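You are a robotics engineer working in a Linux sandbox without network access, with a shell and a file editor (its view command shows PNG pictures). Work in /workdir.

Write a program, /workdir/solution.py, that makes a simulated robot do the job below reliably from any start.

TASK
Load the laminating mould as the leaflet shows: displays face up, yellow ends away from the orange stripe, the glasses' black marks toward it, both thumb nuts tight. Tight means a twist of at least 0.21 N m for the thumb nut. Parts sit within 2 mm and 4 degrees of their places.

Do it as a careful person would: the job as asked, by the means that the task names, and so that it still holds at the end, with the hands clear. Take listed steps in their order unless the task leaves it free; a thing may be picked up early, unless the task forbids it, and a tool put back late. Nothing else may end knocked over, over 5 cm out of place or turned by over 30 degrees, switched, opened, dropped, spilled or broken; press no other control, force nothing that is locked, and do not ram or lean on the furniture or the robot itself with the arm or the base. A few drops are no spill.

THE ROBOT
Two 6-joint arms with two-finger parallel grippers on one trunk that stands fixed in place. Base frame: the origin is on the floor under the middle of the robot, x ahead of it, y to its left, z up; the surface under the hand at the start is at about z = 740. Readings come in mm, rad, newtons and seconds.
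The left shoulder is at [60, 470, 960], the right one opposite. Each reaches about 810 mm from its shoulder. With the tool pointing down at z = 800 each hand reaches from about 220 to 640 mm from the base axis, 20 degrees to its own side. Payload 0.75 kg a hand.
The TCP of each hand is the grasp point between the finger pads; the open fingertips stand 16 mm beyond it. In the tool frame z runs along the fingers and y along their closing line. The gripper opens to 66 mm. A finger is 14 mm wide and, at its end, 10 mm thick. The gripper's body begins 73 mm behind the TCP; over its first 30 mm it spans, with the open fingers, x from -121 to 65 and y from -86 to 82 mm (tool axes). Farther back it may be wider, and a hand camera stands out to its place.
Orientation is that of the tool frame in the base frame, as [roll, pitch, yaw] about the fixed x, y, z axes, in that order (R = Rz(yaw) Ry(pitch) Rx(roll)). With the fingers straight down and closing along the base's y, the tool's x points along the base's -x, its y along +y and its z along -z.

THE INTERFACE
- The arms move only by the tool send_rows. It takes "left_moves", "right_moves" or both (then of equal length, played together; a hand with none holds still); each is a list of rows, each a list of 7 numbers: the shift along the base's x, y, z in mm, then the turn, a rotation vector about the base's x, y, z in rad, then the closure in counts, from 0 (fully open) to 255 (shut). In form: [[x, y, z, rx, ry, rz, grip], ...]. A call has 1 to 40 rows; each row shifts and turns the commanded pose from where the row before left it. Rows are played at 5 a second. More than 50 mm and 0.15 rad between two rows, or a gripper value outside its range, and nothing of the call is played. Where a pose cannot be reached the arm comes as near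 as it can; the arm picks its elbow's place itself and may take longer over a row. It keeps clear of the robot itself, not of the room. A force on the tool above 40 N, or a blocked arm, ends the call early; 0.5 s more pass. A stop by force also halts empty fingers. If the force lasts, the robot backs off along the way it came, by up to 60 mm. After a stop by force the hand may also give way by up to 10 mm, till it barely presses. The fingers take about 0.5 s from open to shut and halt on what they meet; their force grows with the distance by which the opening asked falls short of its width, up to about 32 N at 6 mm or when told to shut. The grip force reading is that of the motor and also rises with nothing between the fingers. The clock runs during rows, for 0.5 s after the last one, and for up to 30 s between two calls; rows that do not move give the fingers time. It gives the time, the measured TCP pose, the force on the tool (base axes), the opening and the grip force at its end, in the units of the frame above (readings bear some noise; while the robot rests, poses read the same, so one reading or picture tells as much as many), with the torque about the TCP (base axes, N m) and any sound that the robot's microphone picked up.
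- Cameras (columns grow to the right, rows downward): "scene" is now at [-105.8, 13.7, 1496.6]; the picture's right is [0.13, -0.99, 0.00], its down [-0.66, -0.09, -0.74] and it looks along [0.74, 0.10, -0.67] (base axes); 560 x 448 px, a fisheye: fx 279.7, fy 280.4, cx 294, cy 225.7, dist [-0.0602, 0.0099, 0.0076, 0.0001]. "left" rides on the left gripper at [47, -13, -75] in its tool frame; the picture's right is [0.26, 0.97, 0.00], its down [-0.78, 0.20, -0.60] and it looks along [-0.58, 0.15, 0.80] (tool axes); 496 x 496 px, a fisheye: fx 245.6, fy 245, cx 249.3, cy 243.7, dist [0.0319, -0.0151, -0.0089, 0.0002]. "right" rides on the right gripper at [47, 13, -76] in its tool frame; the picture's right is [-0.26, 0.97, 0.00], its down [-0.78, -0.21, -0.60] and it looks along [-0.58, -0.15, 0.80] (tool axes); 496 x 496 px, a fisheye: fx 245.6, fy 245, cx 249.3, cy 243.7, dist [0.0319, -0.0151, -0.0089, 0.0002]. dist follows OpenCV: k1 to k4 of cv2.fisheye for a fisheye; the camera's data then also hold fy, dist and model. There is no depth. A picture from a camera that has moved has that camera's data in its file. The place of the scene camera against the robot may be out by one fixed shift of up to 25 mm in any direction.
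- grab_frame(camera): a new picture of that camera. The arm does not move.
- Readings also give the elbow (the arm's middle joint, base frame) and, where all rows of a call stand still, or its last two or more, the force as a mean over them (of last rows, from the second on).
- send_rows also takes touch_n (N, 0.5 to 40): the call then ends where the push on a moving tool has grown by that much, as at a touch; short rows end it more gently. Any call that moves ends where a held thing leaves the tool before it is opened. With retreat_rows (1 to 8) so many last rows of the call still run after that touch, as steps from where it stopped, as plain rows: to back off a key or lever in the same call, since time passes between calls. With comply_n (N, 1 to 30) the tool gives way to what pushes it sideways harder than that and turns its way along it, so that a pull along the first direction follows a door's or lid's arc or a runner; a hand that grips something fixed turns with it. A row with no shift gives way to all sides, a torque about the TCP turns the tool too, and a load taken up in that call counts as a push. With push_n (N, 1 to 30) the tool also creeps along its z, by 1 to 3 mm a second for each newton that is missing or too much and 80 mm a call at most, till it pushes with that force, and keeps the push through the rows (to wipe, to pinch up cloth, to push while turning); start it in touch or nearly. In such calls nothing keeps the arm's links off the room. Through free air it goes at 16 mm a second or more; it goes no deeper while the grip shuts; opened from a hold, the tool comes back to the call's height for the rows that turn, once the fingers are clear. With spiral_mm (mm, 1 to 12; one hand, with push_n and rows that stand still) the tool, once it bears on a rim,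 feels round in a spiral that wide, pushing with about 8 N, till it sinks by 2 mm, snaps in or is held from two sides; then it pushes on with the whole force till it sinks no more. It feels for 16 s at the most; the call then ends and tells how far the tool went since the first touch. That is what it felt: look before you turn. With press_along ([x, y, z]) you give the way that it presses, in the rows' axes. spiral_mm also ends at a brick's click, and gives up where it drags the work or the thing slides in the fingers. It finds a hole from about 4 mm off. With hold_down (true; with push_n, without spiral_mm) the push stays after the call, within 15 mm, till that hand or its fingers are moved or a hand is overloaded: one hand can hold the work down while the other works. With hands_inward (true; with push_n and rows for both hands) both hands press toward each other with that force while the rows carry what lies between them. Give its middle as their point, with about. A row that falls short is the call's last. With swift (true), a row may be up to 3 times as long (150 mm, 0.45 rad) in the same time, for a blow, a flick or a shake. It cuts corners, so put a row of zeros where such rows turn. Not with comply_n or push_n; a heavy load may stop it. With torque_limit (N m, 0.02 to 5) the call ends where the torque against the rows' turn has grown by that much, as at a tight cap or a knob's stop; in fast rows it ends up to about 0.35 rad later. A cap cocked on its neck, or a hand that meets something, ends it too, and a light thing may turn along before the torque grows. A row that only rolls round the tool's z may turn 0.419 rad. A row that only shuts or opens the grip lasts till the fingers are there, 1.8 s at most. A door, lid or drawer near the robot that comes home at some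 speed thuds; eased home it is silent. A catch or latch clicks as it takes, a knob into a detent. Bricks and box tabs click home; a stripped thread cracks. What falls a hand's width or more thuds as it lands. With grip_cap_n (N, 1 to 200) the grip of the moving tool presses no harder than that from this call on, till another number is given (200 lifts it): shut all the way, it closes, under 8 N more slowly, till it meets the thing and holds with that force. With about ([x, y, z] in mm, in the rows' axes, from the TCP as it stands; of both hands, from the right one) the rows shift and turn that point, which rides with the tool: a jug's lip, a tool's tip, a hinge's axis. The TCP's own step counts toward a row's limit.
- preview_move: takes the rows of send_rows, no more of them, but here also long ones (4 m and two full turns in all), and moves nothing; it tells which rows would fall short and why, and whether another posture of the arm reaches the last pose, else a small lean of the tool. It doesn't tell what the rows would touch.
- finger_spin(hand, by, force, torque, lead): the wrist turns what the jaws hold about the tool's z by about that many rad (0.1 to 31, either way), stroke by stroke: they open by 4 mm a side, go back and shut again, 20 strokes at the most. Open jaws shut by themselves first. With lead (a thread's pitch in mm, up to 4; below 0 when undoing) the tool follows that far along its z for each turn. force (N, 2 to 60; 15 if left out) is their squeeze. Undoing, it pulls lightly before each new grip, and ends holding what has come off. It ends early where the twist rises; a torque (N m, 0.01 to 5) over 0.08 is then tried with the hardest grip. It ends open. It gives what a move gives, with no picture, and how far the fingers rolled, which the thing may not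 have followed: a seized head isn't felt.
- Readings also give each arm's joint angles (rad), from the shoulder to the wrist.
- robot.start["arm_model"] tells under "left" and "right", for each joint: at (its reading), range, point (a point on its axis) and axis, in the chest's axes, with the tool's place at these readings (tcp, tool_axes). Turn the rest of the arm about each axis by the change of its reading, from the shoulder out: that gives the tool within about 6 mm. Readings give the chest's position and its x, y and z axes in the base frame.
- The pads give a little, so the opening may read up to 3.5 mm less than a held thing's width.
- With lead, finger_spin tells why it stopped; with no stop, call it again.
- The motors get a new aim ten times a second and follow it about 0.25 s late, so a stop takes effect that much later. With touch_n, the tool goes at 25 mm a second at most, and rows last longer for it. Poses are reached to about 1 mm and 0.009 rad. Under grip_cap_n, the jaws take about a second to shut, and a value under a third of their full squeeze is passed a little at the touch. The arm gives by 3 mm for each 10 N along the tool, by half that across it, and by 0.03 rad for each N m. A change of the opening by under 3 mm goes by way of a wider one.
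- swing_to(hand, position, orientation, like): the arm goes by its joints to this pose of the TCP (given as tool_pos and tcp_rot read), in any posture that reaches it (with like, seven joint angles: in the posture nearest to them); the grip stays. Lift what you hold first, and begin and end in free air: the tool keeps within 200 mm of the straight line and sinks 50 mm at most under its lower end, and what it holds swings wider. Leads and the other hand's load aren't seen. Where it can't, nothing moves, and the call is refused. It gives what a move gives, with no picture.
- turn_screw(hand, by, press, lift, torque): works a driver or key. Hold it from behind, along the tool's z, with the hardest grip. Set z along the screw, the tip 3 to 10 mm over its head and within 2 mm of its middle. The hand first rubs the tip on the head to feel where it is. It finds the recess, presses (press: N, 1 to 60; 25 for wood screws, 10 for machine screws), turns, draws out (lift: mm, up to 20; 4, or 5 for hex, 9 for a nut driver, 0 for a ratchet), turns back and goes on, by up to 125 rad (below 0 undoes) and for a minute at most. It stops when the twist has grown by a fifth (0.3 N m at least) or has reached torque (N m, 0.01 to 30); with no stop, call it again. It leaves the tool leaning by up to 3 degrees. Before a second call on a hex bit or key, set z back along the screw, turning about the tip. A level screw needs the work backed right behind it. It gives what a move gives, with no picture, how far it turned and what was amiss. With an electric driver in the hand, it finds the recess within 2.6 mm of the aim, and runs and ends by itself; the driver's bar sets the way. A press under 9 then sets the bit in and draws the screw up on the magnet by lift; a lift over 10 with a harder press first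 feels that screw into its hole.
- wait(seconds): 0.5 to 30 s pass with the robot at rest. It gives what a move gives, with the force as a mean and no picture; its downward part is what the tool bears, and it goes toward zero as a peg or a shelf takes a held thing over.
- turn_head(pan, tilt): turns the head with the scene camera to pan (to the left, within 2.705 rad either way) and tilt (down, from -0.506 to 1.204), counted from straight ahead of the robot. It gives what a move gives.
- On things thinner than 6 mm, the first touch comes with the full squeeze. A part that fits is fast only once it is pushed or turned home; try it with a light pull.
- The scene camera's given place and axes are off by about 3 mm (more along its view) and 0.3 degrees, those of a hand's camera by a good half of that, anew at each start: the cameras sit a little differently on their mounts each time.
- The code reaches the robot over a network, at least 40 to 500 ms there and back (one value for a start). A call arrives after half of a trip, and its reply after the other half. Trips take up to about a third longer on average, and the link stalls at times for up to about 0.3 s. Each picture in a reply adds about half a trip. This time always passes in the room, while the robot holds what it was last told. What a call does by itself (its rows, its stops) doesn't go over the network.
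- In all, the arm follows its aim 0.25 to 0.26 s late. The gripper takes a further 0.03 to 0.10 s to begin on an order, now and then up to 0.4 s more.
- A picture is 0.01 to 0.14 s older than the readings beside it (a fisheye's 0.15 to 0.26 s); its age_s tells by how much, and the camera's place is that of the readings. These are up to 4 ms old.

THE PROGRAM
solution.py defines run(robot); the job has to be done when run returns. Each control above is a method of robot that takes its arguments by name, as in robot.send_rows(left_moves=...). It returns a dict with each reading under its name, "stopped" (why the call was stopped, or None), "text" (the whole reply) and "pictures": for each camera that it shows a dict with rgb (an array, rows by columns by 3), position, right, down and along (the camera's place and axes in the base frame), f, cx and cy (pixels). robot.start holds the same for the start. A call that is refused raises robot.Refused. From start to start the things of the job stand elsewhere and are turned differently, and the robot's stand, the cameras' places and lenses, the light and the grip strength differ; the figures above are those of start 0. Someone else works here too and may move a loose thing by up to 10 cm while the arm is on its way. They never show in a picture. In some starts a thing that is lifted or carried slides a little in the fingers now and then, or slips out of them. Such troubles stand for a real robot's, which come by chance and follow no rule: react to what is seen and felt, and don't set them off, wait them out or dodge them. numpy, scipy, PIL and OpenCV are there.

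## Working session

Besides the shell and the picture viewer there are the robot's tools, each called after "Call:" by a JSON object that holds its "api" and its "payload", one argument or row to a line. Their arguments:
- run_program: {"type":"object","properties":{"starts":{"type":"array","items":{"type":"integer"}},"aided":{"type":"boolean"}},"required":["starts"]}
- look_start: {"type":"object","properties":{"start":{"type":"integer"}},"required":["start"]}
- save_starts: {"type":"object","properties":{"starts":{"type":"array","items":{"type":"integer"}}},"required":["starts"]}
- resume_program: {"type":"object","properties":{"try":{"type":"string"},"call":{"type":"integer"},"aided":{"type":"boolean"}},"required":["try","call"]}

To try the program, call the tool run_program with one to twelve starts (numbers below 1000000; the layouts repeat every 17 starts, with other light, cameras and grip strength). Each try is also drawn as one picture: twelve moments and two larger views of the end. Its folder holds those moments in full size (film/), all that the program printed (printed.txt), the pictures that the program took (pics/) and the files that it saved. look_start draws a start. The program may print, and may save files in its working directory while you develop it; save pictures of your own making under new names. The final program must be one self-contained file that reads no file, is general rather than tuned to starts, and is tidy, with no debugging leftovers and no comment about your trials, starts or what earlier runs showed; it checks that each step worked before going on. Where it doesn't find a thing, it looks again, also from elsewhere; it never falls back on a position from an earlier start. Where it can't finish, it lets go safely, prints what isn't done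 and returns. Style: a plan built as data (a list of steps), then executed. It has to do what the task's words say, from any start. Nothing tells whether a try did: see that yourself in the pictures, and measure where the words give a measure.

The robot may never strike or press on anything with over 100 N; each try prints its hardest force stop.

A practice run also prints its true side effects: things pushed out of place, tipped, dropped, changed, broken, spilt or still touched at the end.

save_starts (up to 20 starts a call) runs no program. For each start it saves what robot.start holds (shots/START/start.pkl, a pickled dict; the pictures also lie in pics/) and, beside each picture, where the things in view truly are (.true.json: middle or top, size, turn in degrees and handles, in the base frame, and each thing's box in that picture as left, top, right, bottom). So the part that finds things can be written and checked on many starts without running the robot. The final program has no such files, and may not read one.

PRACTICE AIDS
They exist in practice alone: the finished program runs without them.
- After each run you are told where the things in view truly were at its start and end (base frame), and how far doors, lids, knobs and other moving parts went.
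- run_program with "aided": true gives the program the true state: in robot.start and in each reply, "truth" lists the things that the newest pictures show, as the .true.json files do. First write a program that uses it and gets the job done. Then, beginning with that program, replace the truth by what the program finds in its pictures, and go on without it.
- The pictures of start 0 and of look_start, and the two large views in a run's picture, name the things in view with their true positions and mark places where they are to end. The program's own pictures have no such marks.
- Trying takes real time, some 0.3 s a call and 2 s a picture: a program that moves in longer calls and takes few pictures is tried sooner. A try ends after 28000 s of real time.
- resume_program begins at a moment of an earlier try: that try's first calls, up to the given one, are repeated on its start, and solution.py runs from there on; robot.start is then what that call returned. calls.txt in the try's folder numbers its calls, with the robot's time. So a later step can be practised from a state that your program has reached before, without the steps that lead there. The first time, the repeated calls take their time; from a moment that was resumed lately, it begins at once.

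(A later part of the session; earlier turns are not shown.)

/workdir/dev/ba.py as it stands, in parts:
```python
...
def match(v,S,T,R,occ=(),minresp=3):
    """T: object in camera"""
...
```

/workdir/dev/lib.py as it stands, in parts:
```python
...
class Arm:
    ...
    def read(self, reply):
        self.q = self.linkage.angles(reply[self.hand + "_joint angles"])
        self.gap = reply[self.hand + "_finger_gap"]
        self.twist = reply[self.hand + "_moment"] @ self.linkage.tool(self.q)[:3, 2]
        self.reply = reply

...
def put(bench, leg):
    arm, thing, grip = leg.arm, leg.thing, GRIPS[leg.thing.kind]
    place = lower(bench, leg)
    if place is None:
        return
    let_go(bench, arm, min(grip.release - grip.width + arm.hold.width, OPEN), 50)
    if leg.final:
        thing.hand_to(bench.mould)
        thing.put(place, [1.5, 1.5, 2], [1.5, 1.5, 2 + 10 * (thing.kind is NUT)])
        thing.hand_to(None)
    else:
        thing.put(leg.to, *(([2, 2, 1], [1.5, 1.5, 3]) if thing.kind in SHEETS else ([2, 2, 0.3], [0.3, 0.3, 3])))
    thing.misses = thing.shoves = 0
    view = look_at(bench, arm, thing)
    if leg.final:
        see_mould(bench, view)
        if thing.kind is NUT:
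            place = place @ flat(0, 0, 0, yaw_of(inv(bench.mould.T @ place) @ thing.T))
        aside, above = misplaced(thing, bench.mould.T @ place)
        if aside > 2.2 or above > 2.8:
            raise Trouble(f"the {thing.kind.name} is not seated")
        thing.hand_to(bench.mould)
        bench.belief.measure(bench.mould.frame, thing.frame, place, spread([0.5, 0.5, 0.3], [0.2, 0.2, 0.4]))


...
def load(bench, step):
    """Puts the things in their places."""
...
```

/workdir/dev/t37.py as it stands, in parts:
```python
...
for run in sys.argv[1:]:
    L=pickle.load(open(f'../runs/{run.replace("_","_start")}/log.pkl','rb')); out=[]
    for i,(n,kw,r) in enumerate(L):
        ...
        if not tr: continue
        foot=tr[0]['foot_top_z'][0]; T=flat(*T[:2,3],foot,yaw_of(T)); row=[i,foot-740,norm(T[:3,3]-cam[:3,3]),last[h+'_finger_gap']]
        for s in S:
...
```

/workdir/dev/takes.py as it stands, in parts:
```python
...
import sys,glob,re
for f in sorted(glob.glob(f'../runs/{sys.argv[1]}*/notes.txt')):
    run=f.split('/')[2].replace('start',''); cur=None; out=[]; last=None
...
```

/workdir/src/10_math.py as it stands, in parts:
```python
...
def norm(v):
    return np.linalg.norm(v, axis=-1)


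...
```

```bash
cd /workdir/dev && cat > seat.py <<'E'
"""seat.py run-glob: true seat of each sheet/guide/plate at the look after its release, against the estimate"""
import sys,glob,re,pickle,numpy as np
for d in sorted(glob.glob(f'../runs/{sys.argv[1]}*')):
    L=pickle.load(open(d+'/log.pkl','rb')); N=open(d+'/notes.txt').read().split('\n'); out=[]; kind=None
    for k,l in enumerate(N):
        m=re.match(r'\[\d+\] MOVE (\w+)\(.*H .* =\((-?\d+),(-?\d+)',l)
        if m: kind,xy=m.group(1),np.array([float(m.group(2)),float(m.group(3))])
        if '] off' in l and 'lowered' not in N[k+1] and kind in sys.argv[2]:
            i=int(l[1:l.index(']')]); est=[float(x) for x in l.split(']')[-1].split()]
            tr=[t for t in L[i][2]['truth'] if kind in t['name'] and np.linalg.norm(np.array(t['centre'][:2])-xy)<25]
            if tr: t=tr[0]; out.append('%s %.1f,%.1f|%d-%d t%d'%(kind,est[0],est[2],t['foot_top_z'][0]-740,t['foot_top_z'][1]-740,t['tilt'])+'!'*('not seated' in N[k+1]))
    print(d[8:].replace('start',''),'; '.join(out))
E
python seat.py 020 pad,dis,gla,pla; python seat.py 016 pad,dis,gla,pla
```

```text
020_17 pad 0.5,-0.4|24-28 t0; pad 0.7,-1.3|24-28 t0; dis 0.9,-0.0|28-30 t0; dis 1.1,3.3|28-30 t0!; dis 0.5,0.1|28-30 t0; gla 0.4,1.6|30-32 t0; gla 0.7,0.6|30-32 t0; pla 1.1,0.1|31-69 t0
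020_19 pad 0.5,-0.2|24-28 t0; pad 1.1,-0.2|24-28 t0; dis 1.3,1.8|28-30 t0; dis 0.8,0.5|28-30 t0; gla 1.1,2.0|30-32 t0; gla 0.5,1.3|30-32 t0; pla 1.9,0.9|31-69 t0
020_20 
020_21 pad 0.5,-1.5|24-28 t0; pad 0.6,-1.5|24-28 t0; dis 0.4,0.2|28-30 t0; dis 0.8,-0.5|28-30 t0; gla 0.4,1.1|30-32 t0; gla 0.5,0.7|30-32 t0; pla 3.0,-0.4|31-69 t0!; pla 1.5,-0.2|31-69 t0
020_22 pad 0.6,-0.4|24-28 t0
020_23 pad 0.6,-0.1|24-28 t0; pad 0.8,-0.5|24-28 t0; dis 1.2,3.4|28-30 t0!; dis 0.5,0.5|28-30 t0; dis 1.0,1.6|28-30 t0; gla 0.9,1.5|30-32 t0
020_24 pad 0.7,-0.6|24-28 t0; pad 1.0,-0.7|24-28 t0; dis 1.8,3.4|28-30 t0!; dis 1.4,1.2|28-30 t0; dis 1.4,-0.3|28-30 t0; gla 0.2,1.4|30-32 t0; gla 0.8,1.9|30-32 t0; pla 1.8,0.7|31-69 t0
020_25 pad 1.1,-1.1|24-28 t0; pad 1.8,9.2|23-38 t5!; pad 0.3,-0.7|24-28 t0; dis 0.6,0.5|28-30 t0; dis 1.3,1.2|28-30 t0; gla 0.2,1.2|30-32 t0; gla 0.8,1.3|30-32 t0
016_1 pad 0.3,-0.6|24-28 t0; pad 0.7,-0.2|24-28 t0; dis 1.9,2.5|28-30 t0
016_11 pad 1.7,7.9|24-37 t4!; pad 0.6,-0.8|24-28 t0
016_14 pad 0.3,-0.5|24-28 t0; pad 0.3,-1.3|24-28 t0; dis 0.9,1.5|28-30 t0; dis 0.8,0.6|28-30 t0; gla 0.6,1.4|30-32 t0; gla 0.3,1.2|30-32 t0; pla 1.2,-1.3|31-69 t0
016_9 pad 0.6,-0.5|24-28 t0; pad 1.8,-1.0|24-28 t0; dis 0.5,0.7|28-30 t0; dis 1.3,3.7|28-30 t0!; dis 1.1,0.3|28-30 t0; gla 0.9,1.7|30-32 t0; gla 0.7,1.8|30-32 t0; pla 1.2,-1.4|31-69 t0
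```

```bash
cd /workdir && wc -l src/* && cat src/10_math.py src/20_solids.py src/25_parts.py
```

```text
    93 src/10_math.py
   116 src/20_solids.py
   112 src/25_parts.py
   104 src/30_view.py
    43 src/32_fingers.py
   144 src/35_fit.py
    57 src/37_find.py
    88 src/40_linkage.py
   117 src/45_belief.py
   220 src/50_arm.py
   103 src/55_ground.py
   173 src/60_bench.py
   138 src/62_guess.py
    73 src/65_stock.py
   104 src/70_holds.py
   116 src/72_routes.py
    89 src/74_shoves.py
   312 src/80_handling.py
   167 src/85_job.py
  2369 total
import contextlib
import copy
import functools
import itertools
from dataclasses import dataclass, field

import cv2
import numpy as np
from scipy.optimize import linear_sum_assignment
from scipy.spatial.transform import Rotation

TABLE, OPEN = 740.0, 66.0
LOW, HIGH = np.array([240.0, -520.0]), np.array([760.0, 560.0])     # corners of the table's working part
BACK = np.array([600.0, -900.0]), np.array([900.0, 600.0])          # those of the part where the leaflets stand
HANDS = ("left", "right")
DOWN = np.diag([-1.0, 1.0, -1.0])


# ---------------------------------------------------------------- rigid motions

def rot(v):
    return cv2.Rodrigues(np.array(v, float))[0]


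def rotvec(R):
    return Rotation.from_matrix(R).as_rotvec()


def pose(R=None, p=(0, 0, 0)):
    T = np.eye(4)
    if R is not None:
        T[:3, :3] = R
    T[:3, 3] = p
    return T


def shift(x=0.0, y=0.0, z=0.0):
    return pose(None, (x, y, z))


def flat(x, y, z, yaw=0.0):
    return pose(rot((0, 0, yaw)), (x, y, z))


def inv(T):
    return pose(T[:3, :3].T, -T[:3, :3].T @ T[:3, 3])


def apply(T, points):
    return np.asarray(points, float) @ T[:3, :3].T + T[:3, 3]


def nudge(d):
    """The pose made of the shift d[:3] and the turn d[3:]."""
    return pose(rot(d[3:]), d[:3])


def between(A, B):
    """The d for which A @ nudge(d) is B."""
    D = inv(A) @ B
    return np.r_[D[:3, 3], rotvec(D[:3, :3])]


def adjoint(T):
    """Carries a small nudge of the frame T over to the frame in which T is given."""
    R = T[:3, :3]
    return np.block([[R, np.cross(T[:3, 3], R.T).T], [np.zeros((3, 3)), R]])


def yaw_of(T):
    return np.arctan2(T[1, 0], T[0, 0])


def tilt_of(T):
    return np.arccos(np.clip(T[2, 2], -1, 1))


def wrap(angle):
    return (angle + np.pi) % (2 * np.pi) - np.pi


def unit(v):
    return v / np.maximum(np.linalg.norm(v, axis=-1, keepdims=True), 1e-9)


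def norm(v):
    return np.linalg.norm(v, axis=-1)


def spread(mm, degrees):
    """Covariance of a pose from its standard deviations."""
    return np.diag(np.r_[np.ones(3) * mm, np.radians(np.ones(3) * degrees)] ** 2)


# ---------------------------------------------------------------- solid models

# What rises from outside to inside at an edge: any colour, or one mix of red, green and blue.
ANY, RED, BLUE, YELLOW, LIGHT, DARK = range(6)
MIXES = np.array([[0, 0, 0], [1, -1, 0], [-1.5, 0, 1.5], [0.75, 0.75, -1.5], [0.2, 0.3, 0.5], [-0.33, -0.33, -0.33]], np.float32)


def rect(x0, x1, y0, y1):
    return np.array([[x0, y0], [x1, y0], [x1, y1], [x0, y1]], float)


def disc(x, y, radius, sides=16):
    a = np.arange(sides) * 2 * np.pi / sides
    return np.c_[x + radius * np.cos(a), y + radius * np.sin(a)]


def rounded(hx, hy, radius, steps=4, x=0.0, y=0.0):
    """Outline of a rectangle with round corners, anticlockwise."""
    points = []
    for k, (sx, sy) in enumerate(((1, 1), (-1, 1), (-1, -1), (1, -1))):
        for a in (k + np.arange(steps + 1) / steps) * np.pi / 2:
            points.append([x + sx * (hx - radius) + radius * np.cos(a),
                           y + sy * (hy - radius) + radius * np.sin(a)])
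    return np.array(points)


def at_height(outline, z):
    return np.c_[outline, np.full(len(outline), float(z))]


class Solid:
    """A convex body between two outlines. Its edges are (from, to, normal, normal, outline only, cue)."""

    def __init__(self, low, z0, z1, high=None, edges="top side foot", cue=ANY):
        a, b = at_height(low, z0), at_height(low if high is None else high, z1)
        a2, b2 = np.roll(a, -1, 0), np.roll(b, -1, 0)
        sides = unit(np.cross(b2 - a, b - a2))
        sides *= np.sign(((a - np.r_[a, b].mean(0)) * sides).sum(1))[:, None]
        up = np.array([0, 0, 1.0])
        self.points = np.r_[a, b]
        normals = np.r_[sides, [up, -up]]
        self.planes = np.c_[normals, (self.points @ normals.T).max(0)]
        self.edges = []
        for i, n in enumerate(sides):
            if "top" in edges or "rim" in edges:
                self.edges.append((b[i], b2[i], up, n, "rim" in edges, cue))
            if "foot" in edges:
                self.edges.append((a[i], a2[i], -up, n, False, cue))
            if "side" in edges:
                self.edges.append((a[i], b[i], sides[i - 1], n, sides[i - 1] @ n > 0.6, cue))


def drawn(outline, z, cue=ANY, sides=None):
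    """Edges of a mark on a level face."""
    p, up = at_height(outline, z), np.array([0, 0, 1.0])
    return [(p[i], p[(i + 1) % len(p)], up, up, False, cue) for i in sides or range(len(p))]


class Shape:
    """Solids and marks, with sample points along their edges."""

    def __init__(self, solids, marks=(), step=2.0, counts=None):
        self.solids = solids
        self.planes = np.vstack([s.planes for s in solids])
        self.starts = np.cumsum([0] + [len(s.planes) for s in solids[:-1]])
        self.corners = np.vstack([s.points for s in solids])
        self.centre = (self.corners.min(0) + self.corners.max(0)) / 2
        self.radius = norm(self.corners - self.centre).max()
        edges = [e for s in solids for e in s.edges] + list(marks)
        if not edges:
            return
        a, b, n1, n2, outline = (np.array([e[k] for e in edges]) for k in range(5))
        self.counts = np.ceil(norm(b - a) / step).astype(int) if counts is None else counts
        self.edge = np.repeat(np.arange(len(edges)), self.counts)
        t = np.concatenate([(np.arange(n) + 0.5) / n for n in self.counts])
        i = self.edge
        self.points = a[i] + t[:, None] * (b - a)[i]
        self.along = unit(b - a)[i]
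        self.length = (norm(b - a) / self.counts)[i]
        self.n1, self.n2, self.outline = n1[i], n2[i], outline[i]
        self.cue = np.array([e[5] for e in edges])[i]
        self.marked = (self.n1 * self.n2).sum(1) > 0.9999
        self.outward = unit(np.where(self.marked[:, None], np.cross(self.along, self.n1), self.n1 + self.n2))
        into1, into2 = np.cross(self.along, self.n1), np.cross(self.along, self.n2)
        into1 *= -np.sign((into1 * self.n2).sum(1))[:, None]
        into2 *= -np.sign((into2 * self.n1).sum(1))[:, None]
        covered = [self.depth(self.points + 0.2 * (n + into)) > 0 for n, into in ((self.n1, into1), (self.n2, into2))]
        beyond = [self.depth(self.points - 0.2 * (n + into)) > 0 for n, into in ((self.n1, into1), (self.n2, into2))]
        standing = self.depth(self.points + 0.2 * self.outward) > 0
        seam = (covered[0] & beyond[1] | covered[1] & beyond[0]) & ~standing
        self.real = self.marked | ~(seam | covered[0] & covered[1])
        self.hollow = standing & ~self.marked

    def depth(self, points):
        """How far each point lies inside the body (negative outside)."""
        out = points @ self.planes[:, :3].T - self.planes[:, 3]
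        return -np.maximum.reduceat(out, self.starts, axis=1).min(1)

    def hides(self, eye, points, margin=-0.1):
        """Whether the body, grown by the margin, lies between the eye and each point."""
        room = self.planes[:, 3] + margin - self.planes[:, :3] @ eye
        slope = (points - eye) @ self.planes[:, :3].T
        t = room / np.where(np.abs(slope) < 1e-9, 1e-9, slope)
        enter = np.maximum.reduceat(np.where(slope < 0, t, 0), self.starts, axis=1)
        leave = np.minimum.reduceat(np.where(slope >= 0, t, 1), self.starts, axis=1)
        return (enter < np.minimum(leave, 1)).any(1)

    def visible(self, eye):
        """Indices of the edge samples that face the eye and that the body itself does not hide."""
        sight = unit(eye - self.points)
        f1, f2 = (sight * self.n1).sum(1), (sight * self.n2).sum(1)
        facing = np.where(self.hollow, (f1 > 0) | (f2 > 0), np.where(self.outline, f1 * f2 < 0, (f1 > 0) | (f2 > 0)))
        i = np.flatnonzero(self.real & facing)
        return i[~self.hides(eye, self.points[i])]


# ---------------------------------------------------------------- the parts (mm; z = 0 is the underside)

# The mould's x runs along its long side, its y toward the orange stripe.
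DECK, BED, BAY, PIN_Y, STUD_X = 14.0, 24.0, 48.0, 70.35, 104.0
THREAD, HOME, PITCH = 49.0, 41.0, 1.25      # the heights at which a nut's thread takes and at which it is home


def mould_shape():
    solids = [Solid(rect(-119, 119, -84.2, 84.2), 3.3, DECK, cue=BLUE)]
    for side in (-1, 1):
        x = side * BAY
        solids.append(Solid(rect(x - 24.9, x + 24.9, -55.9, 55.9), DECK, BED))
        solids.append(Solid(disc(side * STUD_X, 0, 3.95), DECK, 52.5, edges="rim side foot"))
        for pin in itertools.product((x - 22, x + 22), (-PIN_Y, PIN_Y)):
            solids.append(Solid(disc(*pin, 2.95, 12), DECK, 22.5, edges="side foot"))
            solids.append(Solid(disc(*pin, 2.95, 12), 22.5, 26.5, disc(*pin, 1.2, 12), edges="side rim"))
    return Shape(solids, drawn(rect(-119, 119, 79, 84.2), DECK, YELLOW, [0]))


def guide_shape():
    """The origin lies between the two holes; the arms point along y."""
    solids = [Solid(rect(-37, 37, -7, 7.2), 0, 18.6, cue=LIGHT),
              Solid(rect(-29.4, 29.4, 2.8, 7.2), 18.6, 21.6, rect(-29.4, 29.4, 2.8, 3.55))]
    for side in (-1, 1):
        arm, ridge = (rect(*sorted((side * inner, side * 37)), 7.2, 21.1) for inner in (29.4, 31.8))
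        solids += [Solid(arm, 0, 18.6, cue=LIGHT), Solid(arm, 18.6, 21.7, ridge, cue=LIGHT)]
    return Shape(solids, drawn(disc(-22, 0, 3.43), 18.6, DARK) + drawn(disc(22, 0, 3.43), 18.6, DARK), step=1.5)


def plate_shape():
    solids = [Solid(rect(-118, 118, -62, 62), 5, 10, cue=BLUE, edges="top side"),
              Solid(rounded(9.6, 31.4, 2, 2), 10, 37.3, edges="rim foot", cue=DARK)]
    solids += [Solid(rect(x - 27, x + 27, -54, 54), 0, 5, edges="") for x in (-BAY, BAY)]
    return Shape(solids, drawn(disc(-STUD_X, 0, 4.84), 10) + drawn(disc(STUD_X, 0, 4.84), 10))


def nut_shape():
    solids = [Solid(disc(0, 0, 15, 12), 4.7, 16, cue=YELLOW), Solid(disc(0, 0, 8, 12), 0, 4.7, edges="")]
    return Shape(solids, drawn(disc(0, 0, 4.5, 12), 16, DARK), step=1.5)


def rest_shape():
    ribs = [Solid(rect(x - 16.5, x + 16.5, -45, 45), 3.5, 11) for x in 88.5 * (np.arange(6) - 2.5)]
    return Shape([Solid(rect(-258, 258, -55, 55), 0, 3.5, cue=BLUE, edges="top")] + ribs, step=3.0)


def pad_shape():
    return Shape([Solid(SHEET, 0, 4, edges="rim foot", cue=RED)], step=1.5)


def display_shape():
    """The yellow end lies toward -y."""
    marks = drawn(rounded(28, 62.3, 5.3), 2, DARK) + drawn(rect(-15.3, 15.3, -62.4, -54.8), 2, YELLOW)
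    return Shape([Solid(SHEET, 0, 2, edges="")], marks + drawn(disc(0, 55.5, 2.1, 8), 2, LIGHT), step=1.5)


def glass_shape():
    """The black mark lies toward +y."""
    marks = drawn(rect(-25.6, 25.6, -50.3, 50.5), 1, DARK) + drawn(rect(-6.7, 6.7, 55.6, 58), 1, DARK)
    return Shape([Solid(SHEET, 0, 1, edges="rim", cue=LIGHT)], marks, step=1.5)


def board_shape():
    """A leaflet board. Its foot runs along x and it leans back toward y."""
    foot = rect(-211, 211, 0, 2)
    return Shape([Solid(foot, 2, 265, foot + [0, 147], edges="top side")], drawn(foot, 2, LIGHT, [0]), step=5.0)


def swatch(x, y, z, cue, contrast, beside):
    """A mark that tells one end from the other: points on it, points beside it, and how they differ."""
    on = np.array([[u, y, z] for u in x])
    return on, on + beside, MIXES[cue] / contrast


@dataclass(eq=False)
class Kind:
    name: str
    shape: Shape
    count: int
    level: float            # the height of the edges by which it is found
    turned: tuple           # the range of turns in which it has to be sought
    mark: tuple = None      # what tells one end from the other

    @property
    def height(self):
        return self.shape.corners[:, 2].max()

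    @property
    def big(self):
        return self.shape.radius > 100

    def tracked(self):
        """The shape by which a thing is followed once it is found. A white one may be darker than what is behind it."""
        shape = copy.copy(self.shape)
        shape.cue = np.where((shape.cue == LIGHT) & (self is GUIDE), ANY, shape.cue)
        return shape


SHEET, ANY_WAY, EITHER_WAY = rounded(29, 63, 6.4), (0, 2 * np.pi), (0, np.pi)
BOARD = Kind("leaflet", board_shape(), 2, 2.0, (-1.9, -1.25))
REST = Kind("sheet rest", rest_shape(), 1, 7.0, EITHER_WAY)
MOULD = Kind("mould", mould_shape(), 1, DECK, ANY_WAY, swatch(range(-110, 111, 20), 81.6, DECK, RED, 20, (0, -12, 0)))
GUIDE = Kind("end guide", guide_shape(), 4, 18.6, ANY_WAY)
PAD = Kind("pad", pad_shape(), 2, 4.0, EITHER_WAY)
DISPLAY = Kind("display", display_shape(), 2, 2.0, ANY_WAY, swatch(range(-12, 13, 4), -58.6, 2, YELLOW, 60, (0, 9, 0)))
GLASS = Kind("glass", glass_shape(), 2, 1.0, EITHER_WAY, swatch(range(-4, 5, 2), 56.8, 1, DARK, 50, (14, 0, 0)))
PLATE = Kind("press plate", plate_shape(), 1, 10.0, EITHER_WAY)
NUT = Kind("thumb nut", nut_shape(), 2, 16.0, (0, np.pi / 6))
SHEETS = (PAD, DISPLAY, GLASS)
HALF_TURN = flat(0, 0, 0, np.pi)
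```

```bash
cd /workdir && cat src/80_handling.py src/85_job.py
```

```text
# ---------------------------------------------------------------- taking, drawing along and putting down

def recognise(bench, view, thing, least=0.5):
    """Tells whether a picture shows the thing at its place or close by."""
    if bench.sight(view, thing, least)[1]:
        return True
    if thing.carrier in bench.arms:
        thing.loosen([8, 1, 8], [3, 12, 3])
    else:
        thing.loosen(*(([5, 5, 0.1], [0.03, 0.03, 2]) if thing.kind.big and thing.carrier is None else ([5, 5, 3], [5, 5, 6])))
    return bench.sight(view, thing, least + 0.08)[1]


def look_at(bench, arm, thing):
    """Sees a thing from where the hand is or else from a better place, and gives that picture."""
    view, earlier = arm.picture(), [arm.q]
    while not recognise(bench, view, thing):
        if len(earlier) == 3:
            raise Lost(thing)
        view = bench.view_of(arm, apply(thing.T, thing.shape.corners), 150 + thing.shape.radius / 2, 240 + thing.shape.radius / 2, earlier)
        earlier.append(arm.q)
    return view


def inspect(bench, arm, thing, tool):
    """Looks at a thing and what lies about it, from above the pose in which the hand is to work on it."""
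    bench.travel(arm, arm.solve(shift(z=60) @ tool))
    view = look_at(bench, arm, thing)
    for other in bench.neighbours(thing) + bench.all(REST) * (thing.kind in SHEETS):
        bench.sight(view, other)
    if thing.kind in SHEETS:
        stack(bench, [view], thing)
        bench.lay(thing)
    thing.fresh = True


def hover(bench, arm, thing, tool, gap):
    """Brings the fingertips just over a pose that is given in a thing's frame. Gives their height, or None if the thing lies otherwise than planned."""
    planned = thing.T
    height = 7 - bench.ground().over(planned @ tool, np.r_[both_fingers(FINGERTIP, gap), both_fingers(FINGERTIP, 0)], 6)
    bench.travel(arm, arm.solve(shift(z=height) @ planned @ tool))
    arm.settle(shift(z=height) @ thing.T @ tool, 2.0, 1)
    seen = recognise(bench, arm.picture(), thing)
    if not seen or norm(between(planned, thing.T) * [1, 1, 1, 60, 60, 60]) > 5:
        thing.fresh, thing.misses = False, thing.misses + (not seen)
        return None
    if gap < OPEN:
        arm.jaws(gap, 3)
    off = arm.settle(shift(z=height) @ thing.T @ tool, 1.3)
    note('settled', off)
    if off > 4:
        thing.misses += 1
        arm.jaws(OPEN, 3)
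        raise Trouble(f"the hand does not get to the {thing.kind.name}")
    return height


def stir(bench, thing):
    """Takes note that a thing is being moved, and that those it touches may move too."""
    for other in bench.neighbours(thing):
        other.fresh = False
        other.loosen(*(([3, 3, 1.5], [2, 2, 3]) if thing in other.under else ([0.7, 0.7, 0], [0, 0, 0.7])))
    bench.uncover(thing)
    thing.fresh = False


def holding(arm):
    return -4.5 < arm.gap - arm.hold.width < 3.5


def let_go(bench, arm, gap, height):
    """Opens the jaws and lifts the hand clear."""
    arm.jaws(gap, 4)
    if arm.load:
        arm.load.hand_to(None)
    arm.load = None
    arm.follow(arm.line(shift(z=height) @ arm.T), 10)
    if gap < OPEN:
        arm.jaws(OPEN, 3)


def watch_load(bench, arm):
    """Makes sure that the hand still holds its load, and sees how that sits in the fingers. Gives the picture."""
    thing = arm.load
    if arm.gap < arm.hold.width / 2:
        raise Lost(thing)
    view = arm.picture()
    thing.loosen([0.7, 0.1, 0.7], [0.4 if thing.kind in SHEETS else 0.1, 1.2, 0.1])
    if not recognise(bench, view, thing, 0.38):
        thing.misses += 1
        raise Trouble(f"the {thing.kind.name} is not seen in the hand") if thing.misses < 4 else Lost(thing)
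    return view


def see_mould(bench, view):
    """Tells whether a picture shows the mould, or the plate on it, where it should be."""
    marks = [thing for thing in bench.all(PLATE) if thing.carrier is bench.mould] + [bench.mould]
    for loose in (False, True):
        if loose:
            bench.mould.loosen([5, 5, 0.05], [0.02, 0.02, 2])
        if any([bench.sight(view, mark, 0.4 + 0.08 * loose)[1] for mark in marks]):
            return True
    return False


def take(bench, leg):
    arm, thing, hold, grip = leg.arm, leg.thing, leg.hold, GRIPS[leg.thing.kind]
    height = hover(bench, arm, thing, hold.before, hold.gap)
    if height is None:
        return
    arm.follow(arm.line(shift(z=-grip.press) @ thing.T @ hold.before), 6, free=not grip.press)
    note('down', between(thing.T @ hold.before, arm.T) * D6, arm.reply[arm.hand + '_ft_force'])
    arm.jaws(0, 6, grip_cap_n=grip.force)
    note('closed', arm.gap, arm.reply[arm.hand + '_grip_force'], between(thing.T @ hold.before, arm.T) * D6)
    arm.hold = hold
    if not holding(arm):
        thing.loosen([4, 4, 1], [1, 1, 5])
        thing.fresh, thing.misses = False, thing.misses + 1
        let_go(bench, arm, hold.gap, height + 10)
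        raise Trouble(f"the fingers missed the {thing.kind.name}")
    stir(bench, thing)
    height = max(height, 4 - bench.ground(thing).over(thing.T, skin(thing.shape), 4))
    thing.hand_to(arm)
    thing.put(inv(hold.after), 0.1, 0.1)
    thing.loosen([2 + 10 * norm(between(hold.before, hold.after)[3:]), 0.5, 2], [2.5, 3, 1.5] if thing.kind in SHEETS else [0.5, 3, 0.5])
    arm.load = thing
    arm.follow(arm.line(shift(z=height + 8) @ arm.T), 6)
    watch_load(bench, arm)
    note('in hand', arm.gap, between(inv(hold.after), thing.local) * D6, thing.ends)


def shove(bench, move):
    arm, thing = move.arm, move.thing
    height = hover(bench, arm, thing, move.tools[0], move.gap)
    if height is None:
        return
    tools = shift(z=-3.5) @ thing.T @ move.tools
    arm.follow(arm.line(tools[0]), 4, free=False)
    note('pressed', between(tools[0], arm.T) * D6, arm.reply[arm.hand + '_ft_force'])
    arm.follow(arm.solve(tools), 6, free=False)
    note('drawn', between(tools[-1], arm.T) * D6, arm.reply[arm.hand + '_ft_force'])
    stir(bench, thing)
    doubt = 3 + 0.15 * norm(move.to[:2, 3])
    thing.put(thing.T @ move.to, [doubt, doubt, 3], [4, 4, 4 + 0.3 * np.degrees(abs(yaw_of(move.to)))])
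    thing.shoves += 1
    for rest in bench.all(REST):
        rest.loosen([2, 2, 0], [0, 0, 0.5])
    let_go(bench, arm, move.gap, 50)
    planned = thing.T
    view = look_at(bench, arm, thing)
    note('shoved', between(planned, thing.T) * D6)
    for other in overlapping(bench, thing):
        other.under.append(thing)


def misplaced(thing, T):
    """How far the underside of a thing is from the pose T, at the worst: to the side, and in height."""
    under = skin(thing.shape)
    off = apply(inv(T) @ thing.T, under) - under
    note('off', between(T, thing.T) * D6, norm(off[:, :2]).max(), off[:, 2].min(), off[:, 2].max())
    return norm(off[:, :2]).max(), np.abs(off[:, 2]).max()


def feel_for_stud(arm):
    """Presses a nut lightly on the end of its stud, feels round till it sinks, and takes the strain off the arm."""
    arm.stay(3, push_n=5, spiral_mm=5)
    note('spiral', arm.reply['text'].split('\n')[-1], arm.reply[arm.hand + '_ft_force'])
    arm.stay(8, comply_n=1)
    note('complied', arm.reply[arm.hand + '_ft_force'])


def lower(bench, leg):
    """Brings the load down to where it can be let go. Gives its place, in the mould's frame,
    or None if the load has slid in the fingers and the carry has to be planned anew."""
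    arm, thing, mould, grip = leg.arm, leg.thing, bench.mould, GRIPS[leg.thing.kind]
    on_mould = norm(leg.to[:2, 3] - mould.T[:2, 3]) < 140
    place, held, ground = inv(mould.T) @ leg.to, thing.local, bench.ground()

    def aim(height):
        return shift(z=height) @ (mould.T @ place if on_mould else leg.to) @ inv(thing.local)

    def slid():
        return norm(between(held, thing.local) * [1, 1, 1, 60, 60, 60]) > 7

    height = max(4 - ground.over(leg.to, skin(thing.shape), 4), 8)
    drop = max(grip.drop if leg.final else 1.5, 0.5 - ground.over(aim(0), both_fingers(FINGERTIP, arm.gap - 3), 0))
    for back in (0, 50):
        bench.travel(arm, arm.solve(shift(*back * unit(aim(0)[:3, 0] * [-1, -1, 0])) @ aim(height + 4 + back / 2)))
        view = watch_load(bench, arm)
        for rest in bench.all(REST) * (not on_mould):
            bench.sight(view, rest)
        if not on_mould or see_mould(bench, view):
            break
    else:
        raise Lost(mould)
    lead = np.zeros(3)
    for attempt in range(6):
        if slid():
            return None
        off = arm.settle(aim(height), 1.0 if leg.final else 2.5)
        note('settled', off)
        if off > 4:
            continue
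        arm.follow(arm.line(shift(*lead) @ aim(drop)), 4, free=False)
        if leg.final and thing.kind is NUT and (inv(aim(0)) @ arm.T)[2, 3] < -1.7:
            feel_for_stud(arm)
        view = watch_load(bench, arm)
        if on_mould:
            see_mould(bench, view)
        aside, above = misplaced(thing, aim(drop) @ thing.local)
        note('lowered', drop, arm.reply[arm.hand + '_ft_force'])
        if not leg.final or aside < grip.aside and above < grip.above:
            return place
        lead += 0.6 * np.clip((aim(drop) - arm.T)[:3, 3], -3, 3)
        arm.follow(arm.line(aim(height + 2)), 4)
    raise Trouble(f"the {thing.kind.name} did not go in")


def put(bench, leg):
    arm, thing, grip = leg.arm, leg.thing, GRIPS[leg.thing.kind]
    place = lower(bench, leg)
    if place is None:
        return
    let_go(bench, arm, min(grip.release - grip.width + arm.hold.width, OPEN), 50)
    if leg.final:
        thing.hand_to(bench.mould)
        thing.put(place, [1.5, 1.5, 2], [1.5, 1.5, 2 + 10 * (thing.kind is NUT)])
        thing.hand_to(None)
    else:
        thing.put(leg.to, *(([2, 2, 1], [1.5, 1.5, 3]) if thing.kind in SHEETS else ([2, 2, 0.3], [0.3, 0.3, 3])))
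    thing.misses = thing.shoves = 0
    view = look_at(bench, arm, thing)
    if leg.final:
        see_mould(bench, view)
        if thing.kind is NUT:
            place = place @ flat(0, 0, 0, yaw_of(inv(bench.mould.T @ place) @ thing.T))
        aside, above = misplaced(thing, bench.mould.T @ place)
        if aside > 2.2 or above > 2.8:
            raise Trouble(f"the {thing.kind.name} is not seated")
        thing.hand_to(bench.mould)
        bench.belief.measure(bench.mould.frame, thing.frame, place, spread([0.5, 0.5, 0.3], [0.2, 0.2, 0.4]))


# ---------------------------------------------------------------- tightening a nut

TIGHT, WRIST_FRICTION = 0.21, 0.16      # N m; the wrist's friction shows in the twist that is read


def grasp_nut(bench, nut):
    """Closes an upright hand on a nut that sits on its stud, with the wrist wound back. Gives that arm."""
    def tool(height):
        return tool_at(nut.T[:3, 3] + [0, 0, 6 + height], 0, 0)

    def posture(height):
        return np.r_[arm.solve(tool(height))[:5], arm.linkage.high[5] - 0.07]

    arm = min(bench.arms, key=lambda arm: norm(arm.linkage.shoulder - nut.T[:3, 3]))
    if norm((arm.T - tool(0))[:3, 3]) > 25:
        bench.travel(arm, posture(16))
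    else:
        arm.follow([np.r_[posture(16)[:5], arm.q[5]], posture(16)], 49)
    bench.mould.loosen([1, 1, 0], [0, 0, 0.5])
    view = arm.picture()
    if not see_mould(bench, view):
        raise Lost(bench.mould)
    nut.loosen([0.3, 0.3, 0.7], [0.3, 0.3, 15])
    if not recognise(bench, view, nut, 0.4):
        raise Lost(nut)
    arm.follow(posture(0), 6)
    off = arm.settle(arm.pose_at(posture(0)), 1.5)
    note('nut', nut.local[:3, 3], bench.mould.T[:2, 3], np.degrees(yaw_of(bench.mould.T)), 'settled', off)
    if off > 4:
        raise Trouble("the hand does not get to the thumb nut")
    arm.jaws(0, 6, grip_cap_n=40)
    note('closed', arm.gap, (inv(nut.T) @ arm.T)[:3, 3], arm.reply[arm.hand + '_ft_force'], arm.twist)
    if abs(arm.gap - 28) > 4:
        arm.jaws(OPEN, 4)
        raise Trouble("the fingers missed the thumb nut")
    return arm


def drive_home(arm):
    """Turns on in small steps, as far as the wrist goes. Tells whether the nut resists with more than the twist that is asked."""
    twists = [0.0]
    while len(twists) < 25 and arm.q[5] > arm.linkage.low[5] + 0.1:
        arm.send([arm.servo.aim @ flat(0, 0, 0, 0.04)] * 3, [arm.grip] * 3)
        twists.append(-arm.twist)
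        note('tq', arm.twist, arm.gap)
        if np.mean(twists[-2:]) > TIGHT + WRIST_FRICTION:
            return True
    return False


def stroke(bench, nut):
    """Turns a nut by one sweep of the wrist, slowly once it is nearly home."""
    arm = grasp_nut(bench, nut)
    before = arm.q[5]
    free = arm.roll(before - arm.linkage.low[5] - 0.07, 0.145 if nut.screwed < 30 else 0.07, PITCH, torque_limit=0.25 if nut.screwed < 30 else 0.18)
    note('rolled', before - arm.q[5], nut.screwed, (inv(nut.T) @ arm.T)[:3, 3], arm.gap, arm.reply[arm.hand + '_ft_force'], arm.twist, arm.reply['stopped'])
    resists = not free and drive_home(arm)
    nut.screwed += before - arm.q[5]
    nut.local[2, 3] = max(nut.local[2, 3] - PITCH * (before - arm.q[5]) / (2 * np.pi), HOME)
    arm.jaws(OPEN, 4)
    if resists:
        arm.follow(arm.line(shift(z=25) @ arm.T), 8)
        nut.loosen([0.3, 0.3, 3], [0.3, 0.3, 15])
        see_mould(bench, look_at(bench, arm, nut))
        note('home?', nut.local[:3, 3])
        if nut.local[2, 3] > HOME + 3:
            raise Trouble("the thumb nut jams before it is home")
        nut.tight = True

# ---------------------------------------------------------------- the job

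@dataclass
class Step:
    """What is to be done to all things of one kind. A place lists, in the mould's frame, the poses that are right for it."""
    text: str
    work: callable          # makes one move toward it, and tells whether it is all done
    kind: Kind
    places: list = ()


def open_places(bench, step):
    done = [thing.local[:2, 3] for thing in bench.all(step.kind) if thing.carrier is bench.mould]
    return [place for place in step.places if all(norm(place[0, :2, 3] - at) > 10 for at in done)]


def choose(bench, step):
    """The thing to load next and its place: the easiest pair of the best sharing out."""
    things, places = [thing for thing in bench.all(step.kind) if thing.carrier is not bench.mould], open_places(bench, step)
    risks = np.zeros((len(things), len(places)))
    for row, thing in zip(risks, things):
        routes = Routes(bench, thing, *bench.covers(thing))
        legs = [routes.best(bench.mould.T @ place) for place in places]
        row[:] = [leg.risk if leg else 12 for leg in legs]

    def order(pair):
        thing = things[pair[0]]
        on_mould = thing.carrier is not None or norm(thing.T[:2, 3] - bench.mould.T[:2, 3]) < 130
        return risks[pair] + 20 * len(bench.covers(thing)) - 100 * on_mould

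    i, j = min(zip(*linear_sum_assignment(risks)), key=order)
    return things[i], places[j]


def advance(bench, thing, place):
    """Makes one move toward getting a thing to its place."""
    def goals(other):
        places = [place] if other is thing else next(step.places for step in PLAN if step.kind is other.kind)
        return bench.mould.T @ np.concatenate(places)

    held = [arm.load for arm in bench.arms if arm.load]
    first = (held + [other for other in [thing] + bench.covers(thing) if not other.under] + [thing])[0]
    move = next_move(bench, first, goals, first is not thing)
    note('MOVE', describe(move) if move else None)
    if move is None:
        arm = min(bench.arms, key=lambda arm: norm(arm.linkage.shoulder - first.T[:3, 3]))
        if not held:
            bench.view_of(arm, apply(first.T, first.shape.corners), 150, 240)
            look_at(bench, arm, first)
        raise Trouble(f"no hand gets at the {first.kind.name}")
    if held:
        put(bench, move)
    elif not move.thing.fresh:
        inspect(bench, move.arm, move.thing, move.thing.T @ (move.tools[0] if isinstance(move, Shove) else move.hold.before))
    else:
        (shove if isinstance(move, Shove) else take)(bench, move)


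def load(bench, step):
    """Puts the things in their places."""
    if not open_places(bench, step):
        return True
    if all(thing.carrier is bench.mould for thing in bench.all(step.kind)):
        seek(bench, step.kind, bench.mould.T)
    if bench.task is None or bench.task[0] not in bench.things or bench.task[0].carrier is bench.mould:
        bench.task = choose(bench, step)
    advance(bench, *bench.task)
    return False


def tighten(bench, step):
    """Turns the nuts down their studs till they are tight."""
    loose = [nut for nut in bench.all(step.kind) if not nut.tight]
    if loose:
        stroke(bench, loose[0])
    return not loose


def in_bays(z, *turns):
    return [np.array([flat(x, 0, z, turn) for turn in turns]) for x in (-BAY, BAY)]


PLAN = [
    Step("set the end guides on their pins, arms inward", load, GUIDE,
         [np.array([flat(x, y, DECK, np.pi * (y > 0))]) for x in (-BAY, BAY) for y in (PIN_Y, -PIN_Y)]),
    Step("lay a pad in each bay", load, PAD, in_bays(BED, 0, np.pi)),
    Step("lay the displays on the pads, yellow ends away from the stripe", load, DISPLAY, in_bays(BED + 4, 0)),
    Step("lay the glasses on the displays, black marks toward the stripe", load, GLASS, in_bays(BED + 6, 0)),
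    Step("set the press plate over the studs", load, PLATE, [np.array([flat(0, 0, BED + 7, turn) for turn in (0, np.pi)])]),
    Step("set a thumb nut on each stud", load, NUT,
         [np.array([flat(x, 0, THREAD, turn) for turn in np.arange(12) * np.pi / 6]) for x in (-STUD_X, STUD_X)]),
    Step("tighten both thumb nuts", tighten, NUT),
]


def seek(bench, kind, last):
    """Looks for the missing things of a kind: first about the pose where one last was, then all over the table."""
    near = last[:2, 3]
    for low, high in ((np.maximum(near - 150, LOW), np.minimum(near + 150, HIGH)), (LOW, HIGH)):
        views = bench.survey(low, high) + ([bench.overview(0, 0.8)] if kind.big else [])
        if discover(bench, views, [kind], low, high):
            return
    raise Trouble(f"a {kind.name} is not to be found")


def recover(bench, thing):
    """Finds a thing again that was moved or has slipped out of the fingers."""
    if thing is bench.mould:
        find_mould(bench)
        return
    last, arm = thing.T, thing.carrier
    bench.forget(thing)
    if arm in bench.arms:
        arm.load = None
        let_go(bench, arm, OPEN, 30)
    seek(bench, thing.kind, last)


def carry_out(bench, step):
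    """Does one step of the plan; a trouble leads to a new look and a new try."""
    troubles, lost = 0, None
    for _ in range(40 * step.kind.count):
        try:
            if lost:
                thing, lost = lost, None
                recover(bench, thing)
            if step.work(bench, step):
                return
        except Trouble as trouble:
            note('TROUBLE', trouble)
            troubles, lost = troubles + 1, trouble.thing if isinstance(trouble, Lost) else None
            if troubles > 10:
                raise
    raise Trouble("it took too many moves")


def set_down(bench, arm):
    """Lets go of what the hand still holds, just over a free spot or else over what lies below it."""
    thing = arm.load
    leg = Routes(bench, thing).best(thing.T[None], aside=True)
    if leg:
        bench.travel(arm, arm.solve(shift(z=30) @ leg.to @ inv(thing.local)))
    arm.follow(arm.line(shift(z=2 - bench.ground().over_all(arm.T, arm.gap, arm.load_points(), 2)) @ arm.T), 6)
    let_go(bench, arm, OPEN, 50)


def withdraw(bench, arm):
    """Takes a hand away from the work, empty."""
    with contextlib.suppress(Trouble):
        if arm.load:
            set_down(bench, arm)
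    with contextlib.suppress(Trouble):
        bench.travel(arm, arm.parked)


def run(robot):
    bench, left = Bench(robot), list(PLAN)
    try:
        take_stock(bench)
        while left:
            carry_out(bench, left[0])
            left.pop(0)
    except (Trouble, robot.Refused) as trouble:
        print(f"Stopped: {trouble}. Not done:", "; ".join(step.text for step in left))
    for arm in sorted(bench.arms, key=lambda arm: arm.load is None):
        withdraw(bench, arm)
```

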